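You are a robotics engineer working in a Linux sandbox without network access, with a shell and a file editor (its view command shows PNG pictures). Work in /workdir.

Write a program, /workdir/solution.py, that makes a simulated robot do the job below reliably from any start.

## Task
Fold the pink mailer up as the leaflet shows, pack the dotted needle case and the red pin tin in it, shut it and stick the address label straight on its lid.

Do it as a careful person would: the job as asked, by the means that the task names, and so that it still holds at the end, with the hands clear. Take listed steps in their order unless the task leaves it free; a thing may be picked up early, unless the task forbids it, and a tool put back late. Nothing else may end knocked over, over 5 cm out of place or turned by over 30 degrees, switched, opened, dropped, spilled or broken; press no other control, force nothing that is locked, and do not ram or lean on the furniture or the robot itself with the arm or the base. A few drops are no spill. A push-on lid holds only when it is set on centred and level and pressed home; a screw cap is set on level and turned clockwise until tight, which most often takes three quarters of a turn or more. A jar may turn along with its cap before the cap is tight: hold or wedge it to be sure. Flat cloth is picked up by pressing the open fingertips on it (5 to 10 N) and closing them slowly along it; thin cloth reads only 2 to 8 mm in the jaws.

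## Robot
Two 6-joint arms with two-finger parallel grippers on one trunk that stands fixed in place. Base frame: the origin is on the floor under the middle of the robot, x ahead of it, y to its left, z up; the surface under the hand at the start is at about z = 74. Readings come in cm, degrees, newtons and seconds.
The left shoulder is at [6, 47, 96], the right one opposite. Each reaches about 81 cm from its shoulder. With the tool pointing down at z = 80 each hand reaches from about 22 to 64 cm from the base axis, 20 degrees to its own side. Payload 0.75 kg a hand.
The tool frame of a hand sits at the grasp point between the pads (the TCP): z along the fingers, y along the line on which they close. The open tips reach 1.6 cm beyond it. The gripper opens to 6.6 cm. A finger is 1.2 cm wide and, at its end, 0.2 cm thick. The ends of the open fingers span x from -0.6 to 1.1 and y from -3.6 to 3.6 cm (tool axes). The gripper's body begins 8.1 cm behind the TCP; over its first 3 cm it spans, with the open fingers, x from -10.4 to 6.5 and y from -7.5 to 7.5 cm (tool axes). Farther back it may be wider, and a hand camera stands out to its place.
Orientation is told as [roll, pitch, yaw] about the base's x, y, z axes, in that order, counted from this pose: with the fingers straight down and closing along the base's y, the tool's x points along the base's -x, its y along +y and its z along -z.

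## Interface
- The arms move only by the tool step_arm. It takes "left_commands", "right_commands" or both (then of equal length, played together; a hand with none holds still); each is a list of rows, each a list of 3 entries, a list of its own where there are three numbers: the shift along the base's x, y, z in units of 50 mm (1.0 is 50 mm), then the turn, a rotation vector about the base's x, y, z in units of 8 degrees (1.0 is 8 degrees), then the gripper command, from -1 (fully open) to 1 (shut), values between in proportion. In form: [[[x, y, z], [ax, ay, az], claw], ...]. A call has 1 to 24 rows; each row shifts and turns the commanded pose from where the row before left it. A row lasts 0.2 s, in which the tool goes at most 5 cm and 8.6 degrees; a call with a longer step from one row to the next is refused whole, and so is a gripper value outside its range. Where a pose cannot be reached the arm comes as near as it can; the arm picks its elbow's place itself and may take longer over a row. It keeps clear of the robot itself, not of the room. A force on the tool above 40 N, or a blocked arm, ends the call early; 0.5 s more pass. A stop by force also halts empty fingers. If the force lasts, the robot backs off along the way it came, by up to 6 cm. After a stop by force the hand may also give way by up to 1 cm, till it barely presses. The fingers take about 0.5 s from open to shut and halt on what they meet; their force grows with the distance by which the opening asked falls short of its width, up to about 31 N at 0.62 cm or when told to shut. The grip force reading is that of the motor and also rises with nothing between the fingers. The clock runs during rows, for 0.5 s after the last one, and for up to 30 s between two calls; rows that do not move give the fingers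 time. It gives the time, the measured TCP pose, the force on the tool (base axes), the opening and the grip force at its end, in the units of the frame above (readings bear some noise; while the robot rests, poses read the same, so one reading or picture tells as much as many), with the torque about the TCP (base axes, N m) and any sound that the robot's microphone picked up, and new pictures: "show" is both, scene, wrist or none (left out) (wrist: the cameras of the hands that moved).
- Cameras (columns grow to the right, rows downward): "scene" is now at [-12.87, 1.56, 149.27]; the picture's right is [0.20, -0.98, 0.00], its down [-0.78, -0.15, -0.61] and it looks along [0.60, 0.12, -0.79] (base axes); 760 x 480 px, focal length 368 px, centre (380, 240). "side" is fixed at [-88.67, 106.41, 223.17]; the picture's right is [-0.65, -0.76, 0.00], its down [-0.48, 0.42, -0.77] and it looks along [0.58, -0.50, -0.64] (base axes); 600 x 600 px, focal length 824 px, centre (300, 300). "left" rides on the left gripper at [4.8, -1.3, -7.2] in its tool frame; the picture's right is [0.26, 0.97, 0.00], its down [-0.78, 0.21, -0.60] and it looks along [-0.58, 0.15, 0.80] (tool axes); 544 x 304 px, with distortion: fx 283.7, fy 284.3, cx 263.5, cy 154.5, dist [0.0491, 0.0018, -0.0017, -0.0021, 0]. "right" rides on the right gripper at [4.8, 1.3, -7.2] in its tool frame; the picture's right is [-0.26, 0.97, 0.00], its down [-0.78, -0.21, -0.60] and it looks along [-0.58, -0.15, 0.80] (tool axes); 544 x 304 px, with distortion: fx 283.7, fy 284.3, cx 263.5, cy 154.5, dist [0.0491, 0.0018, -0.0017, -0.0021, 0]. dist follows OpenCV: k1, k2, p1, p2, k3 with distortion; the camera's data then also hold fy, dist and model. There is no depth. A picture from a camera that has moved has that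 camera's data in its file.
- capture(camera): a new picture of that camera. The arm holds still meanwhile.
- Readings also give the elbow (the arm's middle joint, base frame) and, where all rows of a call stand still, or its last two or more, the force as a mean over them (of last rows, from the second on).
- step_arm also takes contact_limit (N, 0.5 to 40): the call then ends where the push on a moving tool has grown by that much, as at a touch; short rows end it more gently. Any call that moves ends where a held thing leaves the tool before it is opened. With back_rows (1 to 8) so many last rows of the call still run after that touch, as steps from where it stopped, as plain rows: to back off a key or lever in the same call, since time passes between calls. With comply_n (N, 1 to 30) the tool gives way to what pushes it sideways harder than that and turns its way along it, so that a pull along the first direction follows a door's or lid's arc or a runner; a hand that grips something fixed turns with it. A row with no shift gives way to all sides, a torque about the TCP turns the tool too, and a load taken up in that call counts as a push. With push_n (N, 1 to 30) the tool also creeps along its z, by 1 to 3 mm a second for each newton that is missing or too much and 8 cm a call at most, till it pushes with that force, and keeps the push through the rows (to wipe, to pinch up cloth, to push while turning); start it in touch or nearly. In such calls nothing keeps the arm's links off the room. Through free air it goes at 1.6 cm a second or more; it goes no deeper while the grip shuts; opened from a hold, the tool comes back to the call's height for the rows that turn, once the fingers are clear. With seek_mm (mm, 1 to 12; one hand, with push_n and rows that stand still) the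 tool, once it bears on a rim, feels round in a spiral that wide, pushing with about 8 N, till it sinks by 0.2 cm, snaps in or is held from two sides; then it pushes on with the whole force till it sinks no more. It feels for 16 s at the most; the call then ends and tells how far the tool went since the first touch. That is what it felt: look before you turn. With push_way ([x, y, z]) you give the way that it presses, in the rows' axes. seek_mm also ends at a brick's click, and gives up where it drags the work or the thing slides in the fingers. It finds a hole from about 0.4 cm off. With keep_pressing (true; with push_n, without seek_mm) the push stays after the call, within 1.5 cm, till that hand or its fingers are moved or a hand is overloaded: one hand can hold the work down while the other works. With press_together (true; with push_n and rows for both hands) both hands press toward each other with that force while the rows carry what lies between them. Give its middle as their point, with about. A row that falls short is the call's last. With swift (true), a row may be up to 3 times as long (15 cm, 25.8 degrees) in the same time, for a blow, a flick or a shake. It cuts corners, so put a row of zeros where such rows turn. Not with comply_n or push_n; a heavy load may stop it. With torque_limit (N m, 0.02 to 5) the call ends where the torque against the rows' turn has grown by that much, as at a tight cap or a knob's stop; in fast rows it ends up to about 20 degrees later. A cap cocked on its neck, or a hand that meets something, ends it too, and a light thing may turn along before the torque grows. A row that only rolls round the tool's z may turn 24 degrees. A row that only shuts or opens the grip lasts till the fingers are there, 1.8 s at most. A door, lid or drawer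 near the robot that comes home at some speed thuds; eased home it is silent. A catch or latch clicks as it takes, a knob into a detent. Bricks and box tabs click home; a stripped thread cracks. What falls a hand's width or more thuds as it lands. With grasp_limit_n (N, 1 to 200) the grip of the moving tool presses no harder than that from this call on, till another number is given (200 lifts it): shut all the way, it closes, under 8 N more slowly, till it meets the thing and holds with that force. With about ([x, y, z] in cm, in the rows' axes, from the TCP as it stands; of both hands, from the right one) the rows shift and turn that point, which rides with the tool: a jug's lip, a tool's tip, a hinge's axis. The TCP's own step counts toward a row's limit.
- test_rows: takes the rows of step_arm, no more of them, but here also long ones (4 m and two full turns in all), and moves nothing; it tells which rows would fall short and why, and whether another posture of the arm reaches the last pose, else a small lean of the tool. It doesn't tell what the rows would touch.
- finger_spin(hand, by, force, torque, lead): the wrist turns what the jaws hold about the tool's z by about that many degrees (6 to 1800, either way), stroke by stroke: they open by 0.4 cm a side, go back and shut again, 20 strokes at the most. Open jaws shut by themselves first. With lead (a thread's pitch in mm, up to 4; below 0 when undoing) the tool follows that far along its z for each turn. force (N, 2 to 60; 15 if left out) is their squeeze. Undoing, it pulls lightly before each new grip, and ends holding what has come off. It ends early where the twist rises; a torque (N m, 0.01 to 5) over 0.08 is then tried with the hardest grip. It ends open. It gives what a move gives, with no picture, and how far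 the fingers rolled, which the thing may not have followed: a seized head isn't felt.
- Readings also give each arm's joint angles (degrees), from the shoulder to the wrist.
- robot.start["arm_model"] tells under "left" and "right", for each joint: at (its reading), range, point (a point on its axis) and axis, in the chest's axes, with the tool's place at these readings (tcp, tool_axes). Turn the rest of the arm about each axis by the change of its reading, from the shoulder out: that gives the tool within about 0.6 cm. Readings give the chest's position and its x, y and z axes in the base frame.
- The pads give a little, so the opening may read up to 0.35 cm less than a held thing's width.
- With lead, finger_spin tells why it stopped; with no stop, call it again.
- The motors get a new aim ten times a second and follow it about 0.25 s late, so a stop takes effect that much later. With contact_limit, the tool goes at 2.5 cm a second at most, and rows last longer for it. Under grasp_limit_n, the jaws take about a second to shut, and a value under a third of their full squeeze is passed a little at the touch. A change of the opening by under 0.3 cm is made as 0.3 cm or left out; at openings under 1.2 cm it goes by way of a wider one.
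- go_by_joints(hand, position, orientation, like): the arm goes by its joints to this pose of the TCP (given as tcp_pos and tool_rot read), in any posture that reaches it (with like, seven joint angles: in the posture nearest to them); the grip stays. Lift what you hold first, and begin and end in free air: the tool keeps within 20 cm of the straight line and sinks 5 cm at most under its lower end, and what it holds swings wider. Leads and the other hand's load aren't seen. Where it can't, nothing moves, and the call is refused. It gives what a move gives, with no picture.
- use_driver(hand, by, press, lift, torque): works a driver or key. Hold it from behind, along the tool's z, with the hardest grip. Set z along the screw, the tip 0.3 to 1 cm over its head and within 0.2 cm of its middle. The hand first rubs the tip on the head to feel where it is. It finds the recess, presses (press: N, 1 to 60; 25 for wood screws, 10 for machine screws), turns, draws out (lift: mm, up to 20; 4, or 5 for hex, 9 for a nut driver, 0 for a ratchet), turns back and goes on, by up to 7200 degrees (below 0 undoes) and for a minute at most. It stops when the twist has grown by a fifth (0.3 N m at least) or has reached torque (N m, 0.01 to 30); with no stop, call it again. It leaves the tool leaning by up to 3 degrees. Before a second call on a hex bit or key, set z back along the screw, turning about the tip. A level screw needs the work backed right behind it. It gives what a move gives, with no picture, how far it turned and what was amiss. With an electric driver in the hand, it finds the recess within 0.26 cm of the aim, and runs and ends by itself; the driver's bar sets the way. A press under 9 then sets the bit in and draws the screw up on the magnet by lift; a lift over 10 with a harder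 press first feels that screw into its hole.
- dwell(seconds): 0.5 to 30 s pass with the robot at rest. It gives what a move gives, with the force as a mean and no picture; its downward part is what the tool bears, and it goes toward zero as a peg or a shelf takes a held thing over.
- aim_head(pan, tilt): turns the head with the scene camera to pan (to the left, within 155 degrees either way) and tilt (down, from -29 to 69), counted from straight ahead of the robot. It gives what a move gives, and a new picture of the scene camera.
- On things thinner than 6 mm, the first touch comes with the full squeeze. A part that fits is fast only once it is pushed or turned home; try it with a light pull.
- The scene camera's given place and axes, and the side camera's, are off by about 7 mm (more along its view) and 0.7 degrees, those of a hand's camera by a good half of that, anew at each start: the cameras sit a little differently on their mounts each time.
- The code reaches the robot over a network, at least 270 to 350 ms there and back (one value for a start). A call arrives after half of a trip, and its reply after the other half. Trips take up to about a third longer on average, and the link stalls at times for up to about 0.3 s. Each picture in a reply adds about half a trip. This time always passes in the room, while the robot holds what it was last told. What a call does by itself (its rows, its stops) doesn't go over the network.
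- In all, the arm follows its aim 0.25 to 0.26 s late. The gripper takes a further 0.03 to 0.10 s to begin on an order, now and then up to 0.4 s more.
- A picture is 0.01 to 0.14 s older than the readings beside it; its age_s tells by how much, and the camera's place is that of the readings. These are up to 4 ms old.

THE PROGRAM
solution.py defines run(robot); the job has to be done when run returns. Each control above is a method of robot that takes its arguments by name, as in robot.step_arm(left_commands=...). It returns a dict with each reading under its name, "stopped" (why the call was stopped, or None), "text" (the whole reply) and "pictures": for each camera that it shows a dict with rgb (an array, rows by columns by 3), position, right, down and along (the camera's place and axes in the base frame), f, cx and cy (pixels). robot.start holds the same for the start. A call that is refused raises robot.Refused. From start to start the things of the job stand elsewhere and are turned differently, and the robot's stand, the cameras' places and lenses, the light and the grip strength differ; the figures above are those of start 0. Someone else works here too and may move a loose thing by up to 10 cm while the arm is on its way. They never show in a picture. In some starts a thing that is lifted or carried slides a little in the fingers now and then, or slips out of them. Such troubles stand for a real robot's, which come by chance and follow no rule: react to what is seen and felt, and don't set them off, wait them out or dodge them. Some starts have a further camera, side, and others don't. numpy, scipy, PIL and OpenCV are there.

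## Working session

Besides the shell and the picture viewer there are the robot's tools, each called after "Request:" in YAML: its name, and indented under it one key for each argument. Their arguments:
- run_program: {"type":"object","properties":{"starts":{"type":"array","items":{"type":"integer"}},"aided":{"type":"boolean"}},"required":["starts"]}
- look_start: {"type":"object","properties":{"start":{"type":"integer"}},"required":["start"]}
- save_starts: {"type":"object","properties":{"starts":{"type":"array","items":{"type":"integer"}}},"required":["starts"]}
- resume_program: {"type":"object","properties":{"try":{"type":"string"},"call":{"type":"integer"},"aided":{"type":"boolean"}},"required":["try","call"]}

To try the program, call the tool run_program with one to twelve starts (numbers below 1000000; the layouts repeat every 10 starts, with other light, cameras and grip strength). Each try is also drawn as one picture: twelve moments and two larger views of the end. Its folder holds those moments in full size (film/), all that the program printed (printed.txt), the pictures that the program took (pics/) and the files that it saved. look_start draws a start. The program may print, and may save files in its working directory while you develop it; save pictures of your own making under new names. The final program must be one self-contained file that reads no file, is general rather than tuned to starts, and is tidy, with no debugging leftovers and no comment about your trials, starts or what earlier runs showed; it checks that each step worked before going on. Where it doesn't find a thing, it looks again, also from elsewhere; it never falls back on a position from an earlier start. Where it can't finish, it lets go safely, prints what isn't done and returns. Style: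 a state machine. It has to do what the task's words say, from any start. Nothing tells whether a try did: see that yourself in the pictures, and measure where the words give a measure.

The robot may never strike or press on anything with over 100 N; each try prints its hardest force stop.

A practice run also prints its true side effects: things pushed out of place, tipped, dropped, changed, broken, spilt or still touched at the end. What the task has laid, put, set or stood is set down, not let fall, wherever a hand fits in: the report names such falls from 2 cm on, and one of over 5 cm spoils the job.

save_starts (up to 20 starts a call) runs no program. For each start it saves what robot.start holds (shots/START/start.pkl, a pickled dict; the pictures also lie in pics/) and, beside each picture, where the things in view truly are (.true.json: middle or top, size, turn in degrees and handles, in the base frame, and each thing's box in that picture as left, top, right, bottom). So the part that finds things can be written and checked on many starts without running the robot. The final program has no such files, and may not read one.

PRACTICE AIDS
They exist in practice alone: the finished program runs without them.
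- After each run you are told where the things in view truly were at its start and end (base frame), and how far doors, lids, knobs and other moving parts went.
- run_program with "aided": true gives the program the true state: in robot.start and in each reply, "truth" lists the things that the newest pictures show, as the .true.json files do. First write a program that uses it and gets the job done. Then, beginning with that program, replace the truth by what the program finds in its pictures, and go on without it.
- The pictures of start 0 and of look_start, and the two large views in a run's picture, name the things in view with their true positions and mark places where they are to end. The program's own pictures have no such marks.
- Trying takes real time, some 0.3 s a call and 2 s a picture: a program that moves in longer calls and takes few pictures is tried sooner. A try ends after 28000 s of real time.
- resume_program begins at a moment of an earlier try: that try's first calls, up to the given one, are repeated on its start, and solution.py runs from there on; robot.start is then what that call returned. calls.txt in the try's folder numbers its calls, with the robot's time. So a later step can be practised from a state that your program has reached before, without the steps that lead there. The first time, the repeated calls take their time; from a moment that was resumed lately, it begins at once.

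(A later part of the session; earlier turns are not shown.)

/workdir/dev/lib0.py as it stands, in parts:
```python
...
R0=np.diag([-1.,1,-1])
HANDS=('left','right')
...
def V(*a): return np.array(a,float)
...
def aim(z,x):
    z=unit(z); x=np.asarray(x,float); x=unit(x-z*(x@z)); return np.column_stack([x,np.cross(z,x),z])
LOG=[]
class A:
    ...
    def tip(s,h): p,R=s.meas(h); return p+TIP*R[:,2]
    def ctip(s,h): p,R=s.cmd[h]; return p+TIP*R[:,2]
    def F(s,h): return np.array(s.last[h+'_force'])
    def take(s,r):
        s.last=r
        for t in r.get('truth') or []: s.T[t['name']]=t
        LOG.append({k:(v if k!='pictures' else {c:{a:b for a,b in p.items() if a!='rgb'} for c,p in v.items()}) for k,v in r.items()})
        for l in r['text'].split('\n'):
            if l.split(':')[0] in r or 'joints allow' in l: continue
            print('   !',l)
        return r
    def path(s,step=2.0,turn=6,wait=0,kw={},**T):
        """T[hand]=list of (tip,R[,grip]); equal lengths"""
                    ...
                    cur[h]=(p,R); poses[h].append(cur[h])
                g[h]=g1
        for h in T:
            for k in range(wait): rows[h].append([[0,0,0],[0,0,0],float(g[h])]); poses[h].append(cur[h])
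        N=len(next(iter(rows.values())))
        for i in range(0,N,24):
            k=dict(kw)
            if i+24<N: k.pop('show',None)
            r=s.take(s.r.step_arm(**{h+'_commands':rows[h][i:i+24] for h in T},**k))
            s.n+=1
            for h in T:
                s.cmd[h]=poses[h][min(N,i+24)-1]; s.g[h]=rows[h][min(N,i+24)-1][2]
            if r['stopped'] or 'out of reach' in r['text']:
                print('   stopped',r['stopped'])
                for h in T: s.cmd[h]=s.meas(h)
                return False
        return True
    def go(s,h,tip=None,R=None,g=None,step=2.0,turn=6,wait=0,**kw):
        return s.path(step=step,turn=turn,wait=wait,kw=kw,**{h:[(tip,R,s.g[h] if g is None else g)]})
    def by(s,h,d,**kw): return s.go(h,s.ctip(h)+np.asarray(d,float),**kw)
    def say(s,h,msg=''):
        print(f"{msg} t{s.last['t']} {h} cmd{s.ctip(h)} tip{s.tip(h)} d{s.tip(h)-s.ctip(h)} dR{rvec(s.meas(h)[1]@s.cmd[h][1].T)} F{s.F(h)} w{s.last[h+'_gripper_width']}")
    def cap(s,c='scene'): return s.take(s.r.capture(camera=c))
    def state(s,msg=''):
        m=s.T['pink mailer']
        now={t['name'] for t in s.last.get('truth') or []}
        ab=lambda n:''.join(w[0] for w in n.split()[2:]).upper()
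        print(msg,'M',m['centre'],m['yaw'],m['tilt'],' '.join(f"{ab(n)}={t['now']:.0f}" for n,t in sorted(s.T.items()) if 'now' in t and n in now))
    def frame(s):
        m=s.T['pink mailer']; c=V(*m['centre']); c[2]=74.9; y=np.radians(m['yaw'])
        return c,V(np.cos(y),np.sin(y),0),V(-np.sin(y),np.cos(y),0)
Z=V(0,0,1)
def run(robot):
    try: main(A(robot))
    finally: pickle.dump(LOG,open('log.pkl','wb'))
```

View /workdir/tmp/a.png

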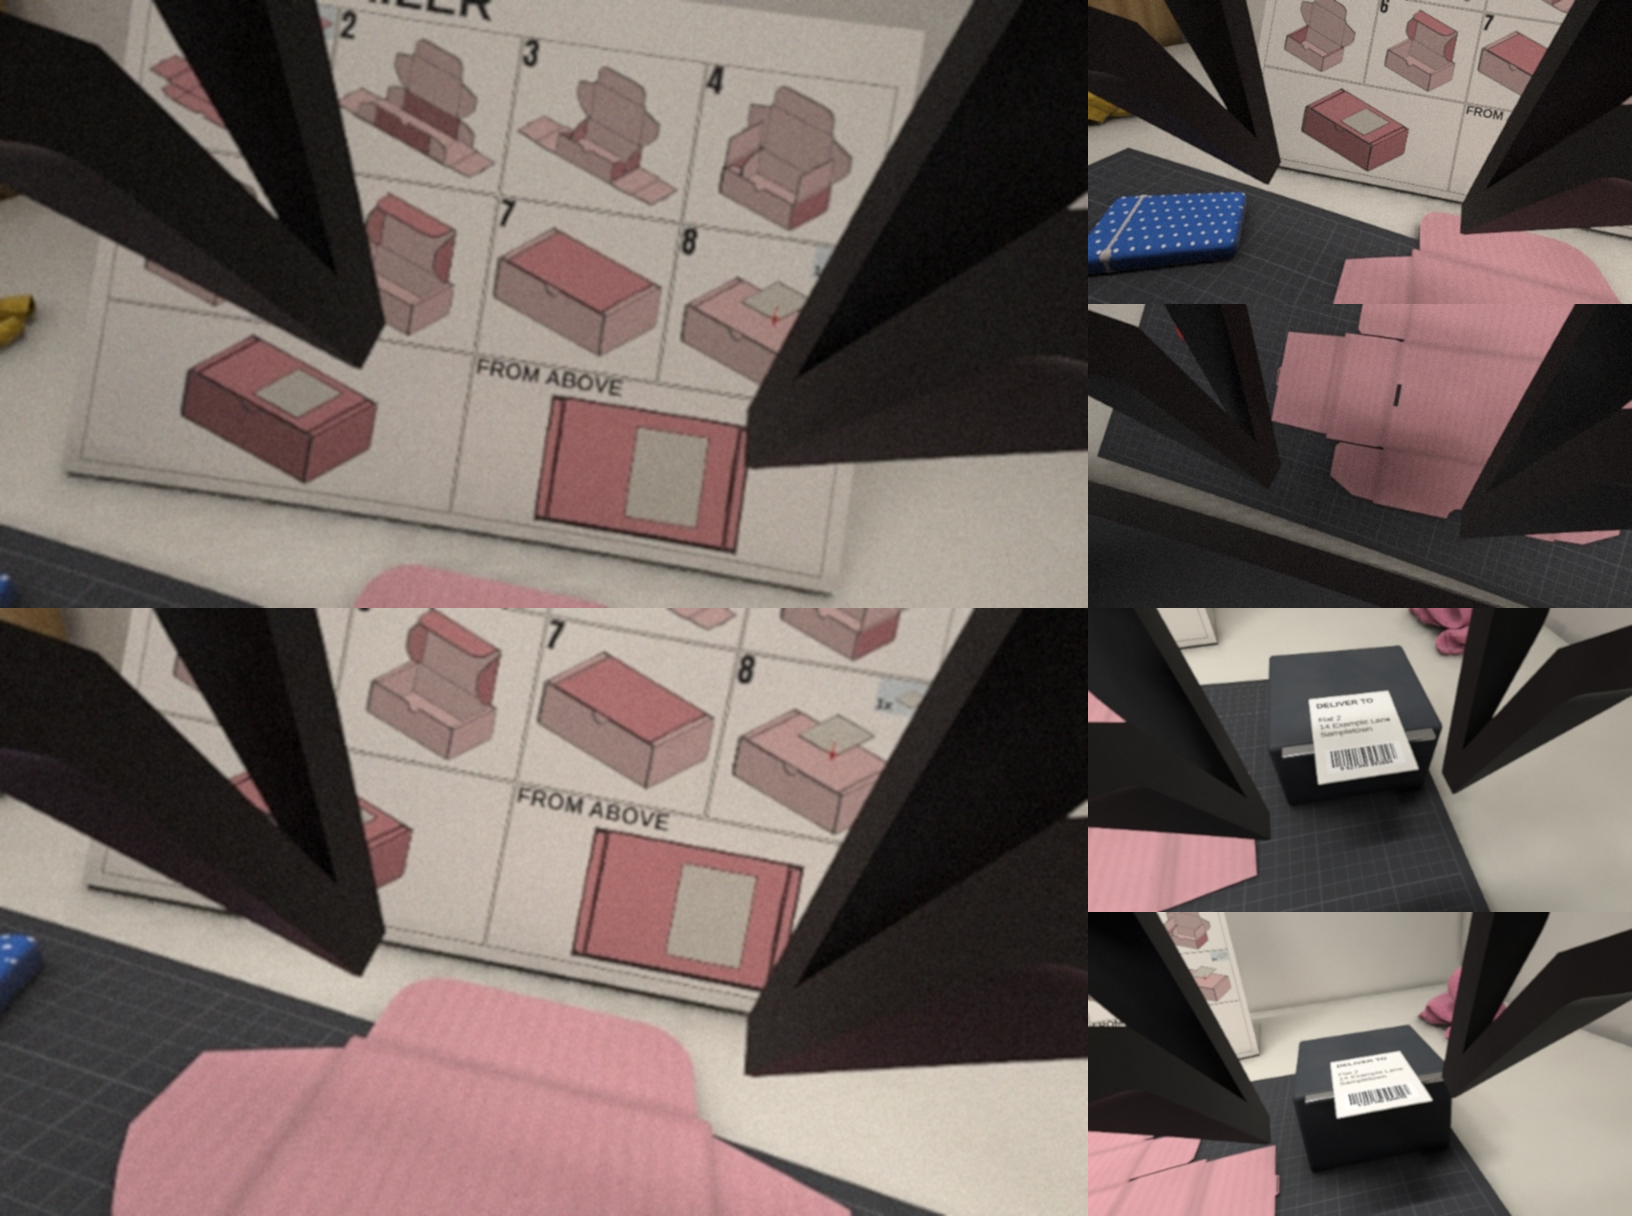

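```bash
cd /workdir; python3 -c "
import pickle
L=pickle.load(open('runs/003_start2/log.pkl','rb'))
for r in L:
    if abs(r.get('t',0)-59.6)<.01: print([l for l in r['text'].split('\n') if not l.startswith('left_') ])
    if 't' not in r: print(r['text'][:200], list(r))
from PIL import Image
p='runs/003_start2/pics/'
W=Image.new('RGB',(544*3,304*3))
for i,n in enumerate(['003_left','004_left','005_left','007_left','009_left','011_left','013_left','016_left','010_right']):
    W.paste(Image.open(p+n+'.png').rotate(180),(544*(i%3),304*(i//3)))
W.save('tmp/a.png')
"
```

```text
taken ['stopped', 'text', 'taken', 'truth', 'pictures']
taken ['stopped', 'text', 'taken', 'truth', 'pictures']
taken ['stopped', 'text', 'taken', 'truth', 'pictures']
['t: 59.6', 'right_tcp_pos: [34.21, -2.31, 77.17]', 'right_tool_rot: [0.4, -0.2, 0.4]', 'right_force: [-0.9, -0.8, 1.3]', 'right_mean force: [-1.33, -1.62, 1.22]', 'right_wrist_torque: [-0.08, 0.05, 0.02]', 'right_gripper_width: 0.0', 'right_gripper_force: 0.0', 'right_joint angles: [57.7, 48.3, 0.0, 70.3, 0.1, 60.9, 57.2]', 'right_elbow: [20.09, -24.69, 111.51]', "right joints allow a turn about the tool's z of: [110.0, -230.0]", 'chest position: [-0.01, 0.01, 96.0]', 'chest axes: [[1.0, 0.0, 0.0], [0.0, 1.0, 0.0], [0.0, 0.0, 1.0]]', 'head pan, tilt: [-0.1, 54.9]']
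taken ['stopped', 'text', 'taken', 'truth', 'pictures']
```

View /workdir/tmp/a.png

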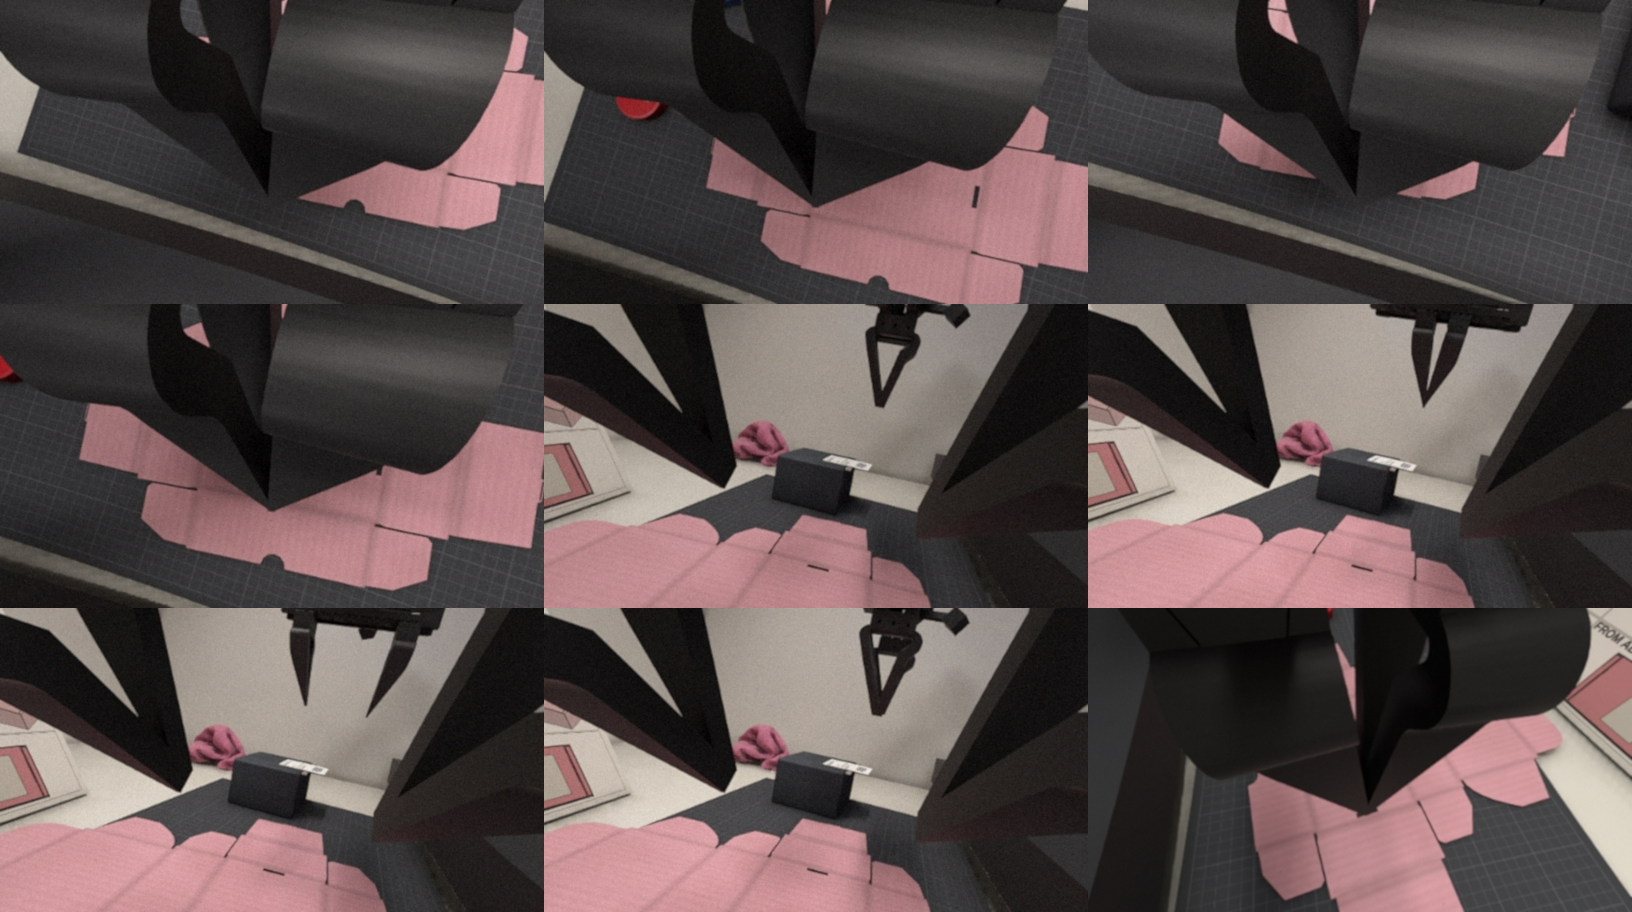

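```bash
cd /workdir; python3 - <<'EOF'
s=open('dev/lib0.py').read()
s=s.replace("""def run(robot):
    try: main(A(robot))
    finally: pickle.dump(LOG,open('log.pkl','wb'))
""","""def run(robot):
    import sys,traceback
    old=sys.stdout; sys.stdout=open('out.txt','w'); t0=time.time()
    try: main(A(robot))
    except Exception: traceback.print_exc(file=sys.stdout); traceback.print_exc()
    finally:
        print('real',time.time()-t0); sys.stdout.close(); sys.stdout=old
        pickle.dump(LOG,open('log.pkl','wb'))
""")
s=s.replace("""    def take(s,r):
        s.last=r
""","""    def take(s,r):
        if 't' in r: s.last=r
        else: s.last=dict(s.last,truth=r.get('truth'),pictures=r['pictures'])
""").replace("if l.split(':')[0] in r or 'joints allow' in l: continue","if (l.split(':')[0] in r and l.split(':')[0] in KNOWN) or 'joints allow' in l or 'mean force' in l: continue")
s=s.replace("LOG=[]","LOG=[]\nKNOWN={'t','taken','chest position','chest axes','head pan, tilt'}|{h+'_'+k for h in HANDS for k in ['tcp_pos','tool_rot','force','wrist_torque','gripper_width','gripper_force','joint angles','elbow']}")
s=s.replace("    def state(s,msg=''):","""    def touch(s,h,d,lim=4,step=0.25):
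        ok=s.by(h,d,step=step,contact_limit=lim)
        return not ok
    def state(s,msg=''):""")
open('dev/lib0.py','w').write(s)
EOF
cat > dev/e2.py <<'EOF'
def main(a):
    c,u,v=a.frame()
    a.path(left=[(V(32,30,100),R0,1)],right=[(V(32,-30,100),R0,1)],step=3)
    a.take(a.r.aim_head(pan=0,tilt=55))
    t=np.radians(25)
    Rl=aim(u*np.sin(t)-Z*np.cos(t),-v)
    Rr=aim(-u*np.sin(t)-Z*np.cos(t),-u)
    hold=c-5*u+1*v
    e=c+5*u-12*v
    a.path(left=[(hold+8*Z,Rl),(hold+2*Z,Rl)],right=[(e+8*Z,Rr),(e+2*Z,Rr)],step=3)
    a.touch('left',-3*Z); a.say('left'); a.by('left',-0.7*Z,wait=1); a.say('left')
    a.touch('right',-3*Z); a.say('right'); a.by('right',-0.1*Z,wait=1); a.say('right')
    z0=a.tip('right')[2]
    for k in range(8):
        a.by('right',0.3*v); a.say('right'); a.state()
    p=a.ctip('right'); piv=c+5*u-5.12*v; piv[2]=p[2]
    L=np.linalg.norm(p-piv); print('L',L)
    for ang in list(range(5,40,5))+list(range(40,91,10)):
        r=np.radians(ang)
        a.go('right',piv-v*L*np.cos(r)+Z*L*np.sin(r),step=0.5); a.say('right',ang); a.state()
        if ang in (20,50): a.cap()
    a.cap()
    for over in (0,1.5,3,4):
        a.go('right',piv+v*over+Z*(3.5 if over<3 else 2.5),step=0.5); a.say('right',over); a.state()
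        a.go('right',piv-v*5+Z*3.5,step=0.5); a.state('  back')
    a.take(a.r.dwell(seconds=10)); a.state('10s')
    a.cap()
EOF
cat dev/lib0.py dev/e2.py > solution.py
```

```text
(no output)
```

Request:
run_program:
  starts: [9]
  aided: true

```text
start 9: the program ran to its end; ended at 83 s after 41 calls; force stops 0; side effects: order box is still touched; picture: runs/004_start9/film.png
truly, at the start (base frame, cm): pink mailer middle [40.2, 1.2, 75.0], turned -92.0 degrees; dotted needle case middle [63.4, 25.4, 75.7], turned -116.0 degrees; pink mailer inside top [40.6, 1.2, 75.2], turned -92.0 degrees; red pin tin middle [31.4, 24.9, 75.7], turned -109.0 degrees; address label middle [46.9, -28.0, 82.4], turned -92.0 degrees; pink mailer right front ear middle [32.2, -8.8, 75.0], turned to -0.0 degrees (shut 90.0, open 0.0); pink mailer right outer wall middle [39.9, -9.8, 75.0], turned to 0.0 degrees (shut 90.0, open 0.0); pink mailer right wall top middle [39.8, -12.9, 75.0], turned to -0.0 degrees (shut 90.0, open 0.0); pink mailer right inner wall middle [39.7, -15.9, 75.0], turned to -0.0 degrees (shut 90.0, open 0.0); pink mailer front wall middle [32.3, 1.5, 75.0], turned to 0.0 degrees (shut 90.0, open 0.0); pink mailer right back ear middle [47.7, -9.2, 75.0], turned to 0.0 degrees (shut 90.0, open 0.0); pink mailer back wall middle [48.1, 1.0, 75.0], turned to -0.0 degrees (shut 90.0, open 0.0); black project board middle [47.2, 1.0, 74.4], turned -92.0 degrees; pink mailer left front ear middle [32.7, 11.7, 75.0], turned to -0.0 degrees (shut 90.0, open 0.0); pink mailer left inner wall middle [40.7, 18.4, 75.0], turned to -0.0 degrees (shut 90.0, open 0.0); pink mailer right lid wing middle [55.6, -8.4, 75.0], turned to 0.0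 degrees (shut 90.0, open 0.0)
truly, at the end (base frame, cm): pink mailer middle [40.3, 1.2, 75.0], turned -91.0 degrees; dotted needle case middle [63.4, 25.4, 75.7], turned -116.0 degrees; pink mailer inside top [40.7, 1.1, 75.2], turned -91.0 degrees; red pin tin middle [31.4, 24.9, 75.7], turned -109.0 degrees; address label middle [46.9, -28.0, 82.4], turned -92.0 degrees; pink mailer left outer wall middle [40.6, 12.3, 75.0], turned to 0.0 degrees (shut 90.0, open 0.0); pink mailer right front ear middle [32.3, -8.9, 75.1], turned to 0.1 degrees (shut 90.0, open 0.0); pink mailer front wall middle [32.5, 1.3, 75.0], turned to 0.0 degrees (shut 90.0, open 0.0); black project board middle [47.2, 1.0, 74.4], turned -92.0 degrees; pink mailer left back ear middle [48.4, 11.2, 75.0], turned to 0.0 degrees (shut 90.0, open 0.0); pink mailer left wall top middle [40.7, 15.3, 75.0], turned to -0.0 degrees (shut 90.0, open 0.0); pink mailer back wall middle [48.3, 1.0, 75.0], turned to 0.0 degrees (shut 90.0, open 0.0); pink mailer left front ear middle [32.8, 11.6, 75.0], turned to 0.0 degrees (shut 90.0, open 0.0); pink mailer left inner wall middle [40.8, 18.3, 75.0], turned to -0.0 degrees (shut 90.0, open 0.0); pink mailer right outer wall middle [40.1, -9.9, 75.0], turned to 0.0 degrees (shut 90.0, open 0.0); pink mailer right wall top middle [40.0, -13.0, 75.0], turned to -0.0 degrees (shut 90.0, open 0.0)
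truly, parts that move: pink mailer right front ear turns from 90 (shut) to 0 (open) degrees: -0 at the start, -0 to 0.1 on the way, 0.1 at the end; pink mailer right outer wall turns from 90 (shut) to 0 (open) degrees: 0 at the start, 0 to 0.1 on the way, 0 at the end; pink mailer right wall top turns from 90 (shut) to 0 (open) degrees: -0 at the start, -0 to -0 on the way, -0 at the end; pink mailer right inner wall turns from 90 (shut) to 0 (open) degrees: -0 at the start, -0 to -0 on the way, -0 at the end; pink mailer front wall turns from 90 (shut) to 0 (open) degrees: 0 at the start, 0 to 0 on the way, 0 at the end; pink mailer right back ear turns from 90 (shut) to 0 (open) degrees: 0 at the start, 0 to 0.1 on the way, 0.1 at the end; pink mailer back wall turns from 90 (shut) to 0 (open) degrees: -0 at the start, -0 to -0 on the way, 0 at the end; pink mailer left front ear turns from 90 (shut) to 0 (open) degrees: -0 at the start, -0 to -0 on the way, 0 at the end
```

```bash
cd /workdir; cat $(ls -d runs/* | tail -1)/out.txt
```

```text
   ! stopped in row 8 (left hand): the force on the tool changed by as much as was asked; the commanded pose now lies on the row's line, as far along as the tool got
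   stopped stopped in row 8 (left hand): the force on the tool changed by as much as was asked; the commanded pose now lies on the row's line, as far along as the tool got
 t10.6 left cmd[41.32  6.19 75.92] tip[41.32  6.19 75.92] d[0. 0. 0.] dR[0. 0. 0.] F[-0.1  0.5  3. ] w0.0
 t11.9 left cmd[41.32  6.19 75.22] tip[41.43  6.1  75.95] d[ 0.11 -0.1   0.72] dR[-0.31 -0.29 -0.  ] F[-1.4  1.1  3.9] w0.0
 t15.2 right cmd[28.03 -3.38 73.9 ] tip[28.12 -3.36 75.04] d[0.09 0.02 1.14] dR[-1.12 -0.6   0.01] F[-0.6  0.   0.5] w0.0
 t16.4 right cmd[28.03 -3.38 73.8 ] tip[28.12 -3.38 74.89] d[ 0.09 -0.    1.09] dR[-1.12 -0.6  -0.09] F[-0.9 -0.1  1.4] w0.0
 t17.6 right cmd[28.33 -3.39 73.8 ] tip[28.24 -3.51 74.74] d[-0.09 -0.12  0.94] dR[-1.22 -0.6  -0.09] F[-0.3 -1.1  1.4] w0.0
 M [40.2, 1.2, 75.0] -92.0 0 BW=0 FW=0 LBE=0 LFE=0 LIW=-0 LOW=0 LWT=-0 RFE=-0 ROW=0 RWT=-0
 t18.7 right cmd[28.63 -3.4  73.8 ] tip[28.57 -3.54 74.71] d[-0.06 -0.14  0.91] dR[-1.22 -0.5  -0.35] F[-2.1 -3.5  0.4] w0.0
 M [40.2, 1.2, 75.0] -92.0 0 BW=0 FW=0 LBE=0 LFE=0 LIW=-0 LOW=0 LWT=-0 RFE=-0 ROW=0 RWT=-0
 t19.9 right cmd[28.93 -3.41 73.8 ] tip[28.59 -3.51 74.69] d[-0.34 -0.1   0.89] dR[-1.31 -0.32 -0.16] F[-2.3 -4.9  2.9] w0.0
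 M [40.2, 1.2, 75.0] -92.0 0 BW=0 FW=0 LBE=0 LFE=0 LIW=-0 LOW=0 LWT=-0 RFE=-0 ROW=0 RWT=-0
 t20.9 right cmd[29.23 -3.42 73.8 ] tip[28.59 -3.5  74.69] d[-0.65 -0.08  0.89] dR[-1.41 -0.23  0.28] F[-4.1 -4.6  4.5] w0.0
 M [40.2, 1.2, 75.0] -92.0 0 BW=0 FW=0 LBE=0 LFE=0 LIW=-0 LOW=0 LWT=-0 RFE=-0 ROW=0 RWT=-0
 t22.0 right cmd[29.53 -3.43 73.8 ] tip[28.6  -3.48 74.71] d[-0.94 -0.05  0.91] dR[-1.5   0.05  0.5 ] F[-6.8 -8.5  7.5] w0.0
 M [40.2, 1.2, 75.0] -92.0 0 BW=0 FW=0 LBE=0 LFE=0 LIW=-0 LOW=0 LWT=-0 RFE=-0 ROW=0 RWT=-0
 t23.1 right cmd[29.83 -3.44 73.8 ] tip[28.6  -3.48 74.71] d[-1.23 -0.04  0.91] dR[-1.69  0.33  0.62] F[ -8.9 -11.5  10. ] w0.0
 M [40.2, 1.2, 75.0] -92.0 0 BW=0 FW=0 LBE=0 LFE=0 LIW=-0 LOW=0 LWT=-0 RFE=-0 ROW=0 RWT=-0
 t24.2 right cmd[30.13 -3.45 73.8 ] tip[28.6  -3.46 74.71] d[-1.53 -0.01  0.91] dR[-1.79  0.51  0.9 ] F[-10.3 -14.4  12.5] w0.0
 M [40.2, 1.2, 75.0] -92.0 0 BW=0 FW=0 LBE=0 LFE=0 LIW=-0 LOW=0 LWT=-0 RFE=-0 ROW=0 RWT=-0
 t25.2 right cmd[30.43 -3.46 73.8 ] tip[28.59 -3.45 74.71] d[-1.84  0.01  0.91] dR[-1.89  0.6   1.24] F[-11.9 -14.1  14.5] w0.0
 M [40.2, 1.2, 75.0] -92.0 0 BW=0 FW=0 LBE=0 LFE=0 LIW=-0 LOW=0 LWT=-0 RFE=-0 ROW=0 RWT=-0
L 4.479999999999994
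5 t26.4 right cmd[30.45 -3.46 74.19] tip[28.59 -3.45 74.71] d[-1.86  0.01  0.52] dR[-1.98  0.69  1.38] F[-11.  -10.1   7.1] w0.0
 M [40.2, 1.2, 75.0] -92.0 0 BW=0 FW=0 LBE=0 LFE=0 LIW=-0 LOW=0 LWT=-0 RFE=-0 ROW=0 RWT=-0
10 t27.5 right cmd[30.5  -3.46 74.58] tip[28.58 -3.46 74.71] d[-1.92  0.    0.13] dR[-2.19  0.6   1.34] F[-8.5 -4.1  0.9] w0.0
 M [40.2, 1.2, 75.0] -92.0 0 BW=0 FW=0 LBE=0 LFE=0 LIW=-0 LOW=0 LWT=-0 RFE=-0 ROW=0 RWT=-0
15 t28.6 right cmd[30.58 -3.47 74.96] tip[28.6  -3.47 74.74] d[-1.98  0.   -0.22] dR[-2.39  0.61  1.54] F[-6.5 -1.8 -1.9] w0.0
 M [40.2, 1.2, 75.0] -92.0 0 BW=0 FW=0 LBE=0 LFE=0 LIW=-0 LOW=0 LWT=-0 RFE=-0 ROW=0 RWT=-0
20 t29.7 right cmd[30.7  -3.47 75.33] tip[28.64 -3.46 74.84] d[-2.06  0.01 -0.49] dR[-2.68  0.7   1.68] F[-5.4  1.4 -1.9] w0.0
 M [40.2, 1.2, 75.0] -92.0 0 BW=0 FW=0 LBE=0 LFE=0 LIW=-0 LOW=0 LWT=-0 RFE=-0 ROW=0 RWT=-0
25 t31.3 right cmd[30.85 -3.48 75.69] tip[28.66 -3.49 74.93] d[-2.19 -0.01 -0.77] dR[-2.88  0.89  1.76] F[-4.9  0.1 -2.6] w0.0
 M [40.2, 1.2, 75.0] -92.0 0 BW=0 FW=0 LBE=0 LFE=0 LIW=-0 LOW=0 LWT=-0 RFE=-0 ROW=0 RWT=-0
30 t32.4 right cmd[31.03 -3.48 76.04] tip[30.1  -3.88 75.56] d[-0.93 -0.4  -0.48] dR[-2.58  0.64  0.34] F[ 0.9 -0.5 -2.2] w0.0
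 M [40.3, 1.2, 75.0] -91.0 0 BW=0 FW=0 LBE=0 LFE=0 LIW=-0 LOW=0 LWT=-0 RFE=0 ROW=0 RWT=-0
35 t33.5 right cmd[31.24 -3.49 76.37] tip[30.83 -4.02 75.81] d[-0.41 -0.53 -0.56] dR[-2.49  0.37 -0.18] F[-0.9 -0.4 -1.8] w0.0
 M [40.3, 1.2, 75.0] -91.0 0 BW=0 FW=0 LBE=0 LFE=0 LIW=-0 LOW=0 LWT=-0 RFE=0 ROW=0 RWT=-0
40 t34.7 right cmd[31.48 -3.5  76.68] tip[31.1  -4.02 76.07] d[-0.38 -0.52 -0.61] dR[-2.59  0.37 -0.08] F[-1.  -1.  -1.6] w0.0
 M [40.3, 1.2, 75.0] -91.0 0 BW=0 FW=0 LBE=0 LFE=0 LIW=-0 LOW=0 LWT=-0 RFE=0 ROW=0 RWT=-0
50 t35.9 right cmd[32.03 -3.52 77.23] tip[31.64 -4.05 76.66] d[-0.39 -0.53 -0.57] dR[-2.48  0.46 -0.14] F[-0.4  0.2 -1.9] w0.0
 M [40.3, 1.2, 75.0] -91.0 0 BW=0 FW=0 LBE=0 LFE=0 LIW=-0 LOW=0 LWT=-0 RFE=0 ROW=0 RWT=-0
60 t37.9 right cmd[32.67 -3.54 77.68] tip[32.24 -4.06 77.06] d[-0.43 -0.52 -0.62] dR[-2.48  0.46 -0.14] F[-0.6  0.1 -2. ] w0.0
 M [40.3, 1.2, 75.0] -91.0 0 BW=0 FW=0 LBE=0 LFE=0 LIW=-0 LOW=0 LWT=-0 RFE=0 ROW=0 RWT=-0
70 t39.2 right cmd[33.38 -3.56 78.01] tip[32.96 -3.99 77.57] d[-0.41 -0.43 -0.44] dR[-2.28  0.45 -0.24] F[ 0.  -1.3 -1.6] w0.0
 M [40.3, 1.2, 75.0] -91.0 0 BW=0 FW=0 LBE=0 LFE=0 LIW=-0 LOW=0 LWT=-0 RFE=0 ROW=0 RWT=-0
80 t40.5 right cmd[34.13 -3.59 78.21] tip[33.86 -3.81 78.21] d[-0.27 -0.22 -0.  ] dR[-1.9   0.16 -0.26] F[-0.7 -1.4 -2. ] w0.0
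 M [40.3, 1.2, 75.0] -91.0 0 BW=0 FW=0 LBE=0 LFE=0 LIW=-0 LOW=0 LWT=-0 RFE=0 ROW=0 RWT=-0
90 t41.7 right cmd[34.91 -3.62 78.28] tip[34.78 -3.78 78.8 ] d[-0.13 -0.16  0.52] dR[-1.41 -0.13 -0.38] F[-0.4 -2.1  0.3] w0.0
 M [40.3, 1.2, 75.0] -91.0 0 BW=0 FW=0 LBE=0 LFE=0 LIW=-0 LOW=0 LWT=-0 RFE=0 ROW=0 RWT=-0
0 t43.6 right cmd[34.91 -3.62 77.3 ] tip[34.81 -3.68 78.16] d[-0.1  -0.06  0.86] dR[-1.41 -0.32 -0.06] F[-1.3 -1.5  1.3] w0.0
 M [40.3, 1.2, 75.0] -91.0 0 BW=0 FW=0 LBE=0 LFE=0 LIW=-0 LOW=0 LWT=-0 RFE=0 ROW=0 RWT=-0
  back M [40.3, 1.2, 75.0] -91.0 0 BW=0 FW=0 LBE=0 LFE=0 LIW=-0 LOW=0 LWT=-0 RFE=0 ROW=0 RWT=-0
1.5 t50.0 right cmd[36.41 -3.67 77.3 ] tip[36.28 -3.77 78.06] d[-0.13 -0.09  0.76] dR[-1.21 -0.32 -0.47] F[-2.6 -3.   0.8] w0.0
 M [40.3, 1.2, 75.0] -91.0 0 BW=0 FW=0 LBE=0 LFE=0 LIW=-0 LOW=0 LWT=-0 RFE=0 ROW=0 RWT=-0
  back M [40.3, 1.2, 75.0] -91.0 0 BW=0 FW=0 LBE=0 LFE=0 LIW=-0 LOW=0 LWT=-0 RFE=0 ROW=0 RWT=-0
3 t57.7 right cmd[37.91 -3.72 76.3 ] tip[37.76 -3.85 77.08] d[-0.15 -0.12  0.78] dR[-1.21 -0.32 -0.37] F[-2.5 -2.2  1. ] w0.0
 M [40.3, 1.2, 75.0] -91.0 0 BW=0 FW=0 LBE=0 LFE=0 LOW=0 LWT=-0 RBE=0 RFE=0 ROW=0 RWT=-0
  back M [40.3, 1.2, 75.0] -91.0 0 BW=0 FW=0 LBE=0 LFE=0 LIW=-0 LOW=0 LWT=-0 RFE=0 ROW=0 RWT=-0
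4 t66.7 right cmd[38.91 -3.76 76.3 ] tip[38.69 -3.86 77.1 ] d[-0.21 -0.1   0.8 ] dR[-1.21 -0.23 -0.42] F[-1.2 -2.6  1. ] w0.0
 M [40.3, 1.2, 75.0] -91.0 0 BW=0 FW=0 LBE=0 LFE=0 LOW=0 LWT=-0 RBE=0 RFE=0 ROW=0 RWT=-0
  back M [40.3, 1.2, 75.0] -91.0 0 BW=0 FW=0 LBE=0 LFE=0 LIW=-0 LOW=0 LWT=-0 RFE=0 ROW=0 RWT=-0
10s M [40.3, 1.2, 75.0] -91.0 0 BW=0 FW=0 LBE=0 LFE=0 LIW=-0 LOW=0 LWT=-0 RFE=0 ROW=0 RWT=-0
real 240.0646367073059
```

```bash
cd /workdir; python3 - <<'EOF'
s=open('dev/lib0.py').read()
s=s.replace("""        for l in r['text'].split('\\n'):""","""        LOG[-1]['real']=time.time(); LOG[-1]['cmd']=getattr(s,'pend',None)
        for l in r['text'].split('\\n'):""")
s=s.replace("""            r=s.take(s.r.step_arm(""","""            s.pend={h:poses[h][min(N,i+24)-1] for h in T}
            r=s.take(s.r.step_arm(""")
s=s.replace("print('   stopped',r['stopped'])","pass")
open('dev/lib0.py','w').write(s)
EOF
cat > dev/e3.py <<'EOF'
def main(a):
    pickle.dump(a.r.start['arm_model'],open('arm.pkl','wb'))
    t=np.radians(25); u=V(0,-1,0); v=V(1,0,0)
    Rl=aim(u*np.sin(t)-Z*np.cos(t),-v)
    Rr=aim(-u*np.sin(t)-Z*np.cos(t),-u)
    a.path(left=[(V(35,12,85),Rl,1)],right=[(V(33,-10,85),Rr,1)],step=3)
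    def both(d,msg,**k):
        a.path(left=[(a.ctip('left')+d,None)],right=[(a.ctip('right')+d,None)],**k); a.say('left',msg); a.say('right',msg)
    both(0*Z,'0')
    for d,n in [(-Z,'dn'),(Z,'up'),(v,'fw'),(-v,'bk'),(u,'rt'),(-u,'lf')]:
        for k in range(4): both(d*0.3,n)
        both(d*2,n+' slow',step=0.25)
        both(0*d,n+' rest',wait=8)
EOF
cat dev/lib0.py dev/e3.py > solution.py
```

```text
(no output)
```

Request:
run_program:
  starts: [9,2]

```text
start 9: the program ran to its end; ended at 63 s after 38 calls; force stops 0; side effects: none; picture: runs/005_start9/film.png
truly, at the start (base frame, cm): pink mailer middle [40.2, 1.2, 75.0], turned -92.0 degrees; dotted needle case middle [63.4, 25.4, 75.7], turned -116.0 degrees; pink mailer inside top [40.6, 1.2, 75.2], turned -92.0 degrees; red pin tin middle [31.4, 24.9, 75.7], turned -109.0 degrees; address label middle [46.9, -28.0, 82.4], turned -92.0 degrees; pink mailer right front ear middle [32.2, -8.8, 75.0], turned to -0.0 degrees (shut 90.0, open 0.0); pink mailer right outer wall middle [39.9, -9.8, 75.0], turned to 0.0 degrees (shut 90.0, open 0.0); pink mailer right wall top middle [39.8, -12.9, 75.0], turned to -0.0 degrees (shut 90.0, open 0.0); pink mailer right inner wall middle [39.7, -15.9, 75.0], turned to -0.0 degrees (shut 90.0, open 0.0); pink mailer front wall middle [32.3, 1.5, 75.0], turned to 0.0 degrees (shut 90.0, open 0.0); pink mailer right back ear middle [47.7, -9.2, 75.0], turned to 0.0 degrees (shut 90.0, open 0.0); pink mailer back wall middle [48.1, 1.0, 75.0], turned to -0.0 degrees (shut 90.0, open 0.0); black project board middle [47.2, 1.0, 74.4], turned -92.0 degrees; pink mailer left front ear middle [32.7, 11.7, 75.0], turned to -0.0 degrees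 (shut 90.0, open 0.0); pink mailer left inner wall middle [40.7, 18.4, 75.0], turned to -0.0 degrees (shut 90.0, open 0.0); pink mailer right lid wing middle [55.6, -8.4, 75.0], turned to 0.0 degrees (shut 90.0, open 0.0)
truly, at the end (base frame, cm): pink mailer middle [40.2, 1.2, 75.0], turned -92.0 degrees; dotted needle case middle [63.4, 25.4, 75.7], turned -116.0 degrees; pink mailer inside top [40.6, 1.2, 75.2], turned -92.0 degrees; red pin tin middle [31.4, 24.9, 75.7], turned -109.0 degrees; address label middle [46.9, -28.0, 82.4], turned -92.0 degrees; pink mailer left front ear middle [32.7, 11.7, 75.0], turned to -0.0 degrees (shut 90.0, open 0.0); pink mailer right front ear middle [32.2, -8.8, 75.0], turned to -0.0 degrees (shut 90.0, open 0.0); pink mailer left outer wall middle [40.5, 12.3, 75.0], turned to 0.0 degrees (shut 90.0, open 0.0); pink mailer left wall top middle [40.6, 15.4, 75.0], turned to -0.0 degrees (shut 90.0, open 0.0); pink mailer left inner wall middle [40.7, 18.4, 75.0], turned to -0.0 degrees (shut 90.0, open 0.0); pink mailer right outer wall middle [39.9, -9.8, 75.0], turned to 0.0 degrees (shut 90.0, open 0.0); pink mailer right wall top middle [39.8, -12.9, 75.0], turned to -0.0 degrees (shut 90.0, open 0.0); pink mailer right inner wall middle [39.7, -15.9, 75.0], turned to -0.0 degrees (shut 90.0, open 0.0); pink mailer front wall middle [32.3, 1.5, 75.0], turned to 0.0 degrees (shut 90.0, open 0.0); pink mailer left back ear middle [48.3, 11.2, 75.0], turned to 0.0 degrees (shut 90.0, open 0.0); pink mailer right back ear middle [47.7, -9.2, 75.0], turned to 0.0 degrees (shut 90.0, open 0.0)
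truly, parts that move: pink mailer right front ear turns from 90 (shut) to 0 (open) degrees: -0 at the start, -0 to -0 on the way, -0 at the end; pink mailer right outer wall turns from 90 (shut) to 0 (open) degrees: 0 at the start, 0 to 0 on the way, 0 at the end; pink mailer right wall top turns from 90 (shut) to 0 (open) degrees: -0 at the start, -0 to -0 on the way, -0 at the end; pink mailer right inner wall turns from 90 (shut) to 0 (open) degrees: -0 at the start, -0 to -0 on the way, -0 at the end; pink mailer front wall turns from 90 (shut) to 0 (open) degrees: 0 at the start, 0 to 0 on the way, 0 at the end; pink mailer right back ear turns from 90 (shut) to 0 (open) degrees: 0 at the start, 0 to 0 on the way, 0 at the end; pink mailer back wall turns from 90 (shut) to 0 (open) degrees: -0 at the start, -0 to -0 on the way, -0 at the end; pink mailer left front ear turns from 90 (shut) to 0 (open) degrees: -0 at the start, -0 to -0 on the way, -0 at the end

start 2: the program ran to its end; ended at 63 s after 38 calls; force stops 0; side effects: none; picture: runs/005_start2/film.png
truly, at the start (base frame, cm): pink mailer middle [34.0, 1.7, 75.0], turned -86.0 degrees; dotted needle case middle [49.6, 26.1, 75.7], turned 117.0 degrees; pink mailer inside top [34.4, 1.7, 75.2], turned -86.0 degrees; red pin tin middle [35.7, 30.5, 75.7], turned 91.0 degrees; address label middle [36.1, -26.8, 82.4], turned -92.0 degrees; pink mailer right wall top middle [35.0, -12.4, 75.0], turned to -0.0 degrees (shut 90.0, open 0.0); pink mailer right outer wall middle [34.8, -9.4, 75.0], turned to 0.0 degrees (shut 90.0, open 0.0); pink mailer right inner wall middle [35.3, -15.4, 75.0], turned to -0.0 degrees (shut 90.0, open 0.0); pink mailer right front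 ear middle [27.0, -9.1, 75.0], turned to -0.0 degrees (shut 90.0, open 0.0); pink mailer right back ear middle [42.5, -7.9, 75.0], turned to 0.0 degrees (shut 90.0, open 0.0); label feeder middle [40.6, -27.0, 78.6], turned -92.0 degrees; pink mailer left inner wall middle [32.7, 18.8, 75.0], turned to -0.0 degrees (shut 90.0, open 0.0); pink mailer front wall middle [26.2, 1.1, 75.0], turned to 0.0 degrees (shut 90.0, open 0.0); pink mailer left back ear middle [41.0, 12.5, 75.0], turned to 0.0 degrees (shut 90.0, open 0.0); black project board middle [36.6, 2.2, 74.4], turned -92.0 degrees; pink mailer left wall top middle [33.0, 15.9, 75.0], turned to -0.0 degrees (shut 90.0, open 0.0)
truly, at the end (base frame, cm): pink mailer middle [34.0, 1.7, 75.0], turned -86.0 degrees; dotted needle case middle [49.6, 26.1, 75.7], turned 117.0 degrees; pink mailer inside top [34.4, 1.7, 75.2], turned -86.0 degrees; red pin tin middle [35.7, 30.5, 75.7], turned 91.0 degrees; address label middle [36.1, -26.8, 82.4], turned -92.0 degrees; pink mailer left outer wall middle [33.2, 12.8, 75.0], turned to 0.0 degrees (shut 90.0, open 0.0); pink mailer right outer wall middle [34.8, -9.4, 75.0], turned to 0.0 degrees (shut 90.0, open 0.0); pink mailer right wall top middle [35.0, -12.4, 75.0], turned to -0.0 degrees (shut 90.0, open 0.0); pink mailer left wall top middle [33.0, 15.9, 75.0], turned to -0.0 degrees (shut 90.0, open 0.0); pink mailer right inner wall middle [35.3, -15.4, 75.0], turned to -0.0 degrees (shut 90.0, open 0.0); pink mailer right front ear middle [27.0, -9.1, 75.0], turned to -0.0 degrees (shut 90.0, open 0.0); pink mailer left back ear middle [41.0, 12.5, 75.0], turned to 0.0 degrees (shut 90.0, open 0.0); pink mailer left inner wall middle [32.7, 18.8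, 75.0], turned to -0.0 degrees (shut 90.0, open 0.0); pink mailer left front ear middle [25.5, 11.3, 75.0], turned to -0.0 degrees (shut 90.0, open 0.0); pink mailer right back ear middle [42.5, -7.9, 75.0], turned to 0.0 degrees (shut 90.0, open 0.0); black project board middle [36.6, 2.2, 74.4], turned -92.0 degrees
truly, parts that move: pink mailer right wall top turns from 90 (shut) to 0 (open) degrees: -0 at the start, -0 to -0 on the way, -0 at the end; pink mailer right outer wall turns from 90 (shut) to 0 (open) degrees: 0 at the start, 0 to 0 on the way, 0 at the end; pink mailer right inner wall turns from 90 (shut) to 0 (open) degrees: -0 at the start, -0 to -0 on the way, -0 at the end; pink mailer right front ear turns from 90 (shut) to 0 (open) degrees: -0 at the start, -0 to -0 on the way, -0 at the end; pink mailer right back ear turns from 90 (shut) to 0 (open) degrees: 0 at the start, 0 to 0 on the way, 0 at the end; pink mailer left inner wall turns from 90 (shut) to 0 (open) degrees: -0 at the start, -0 to -0 on the way, -0 at the end; pink mailer front wall turns from 90 (shut) to 0 (open) degrees: 0 at the start, 0 to 0 on the way, 0 at the end; pink mailer left back ear turns from 90 (shut) to 0 (open) degrees: 0 at the start, 0 to 0 on the way, 0 at the end
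```

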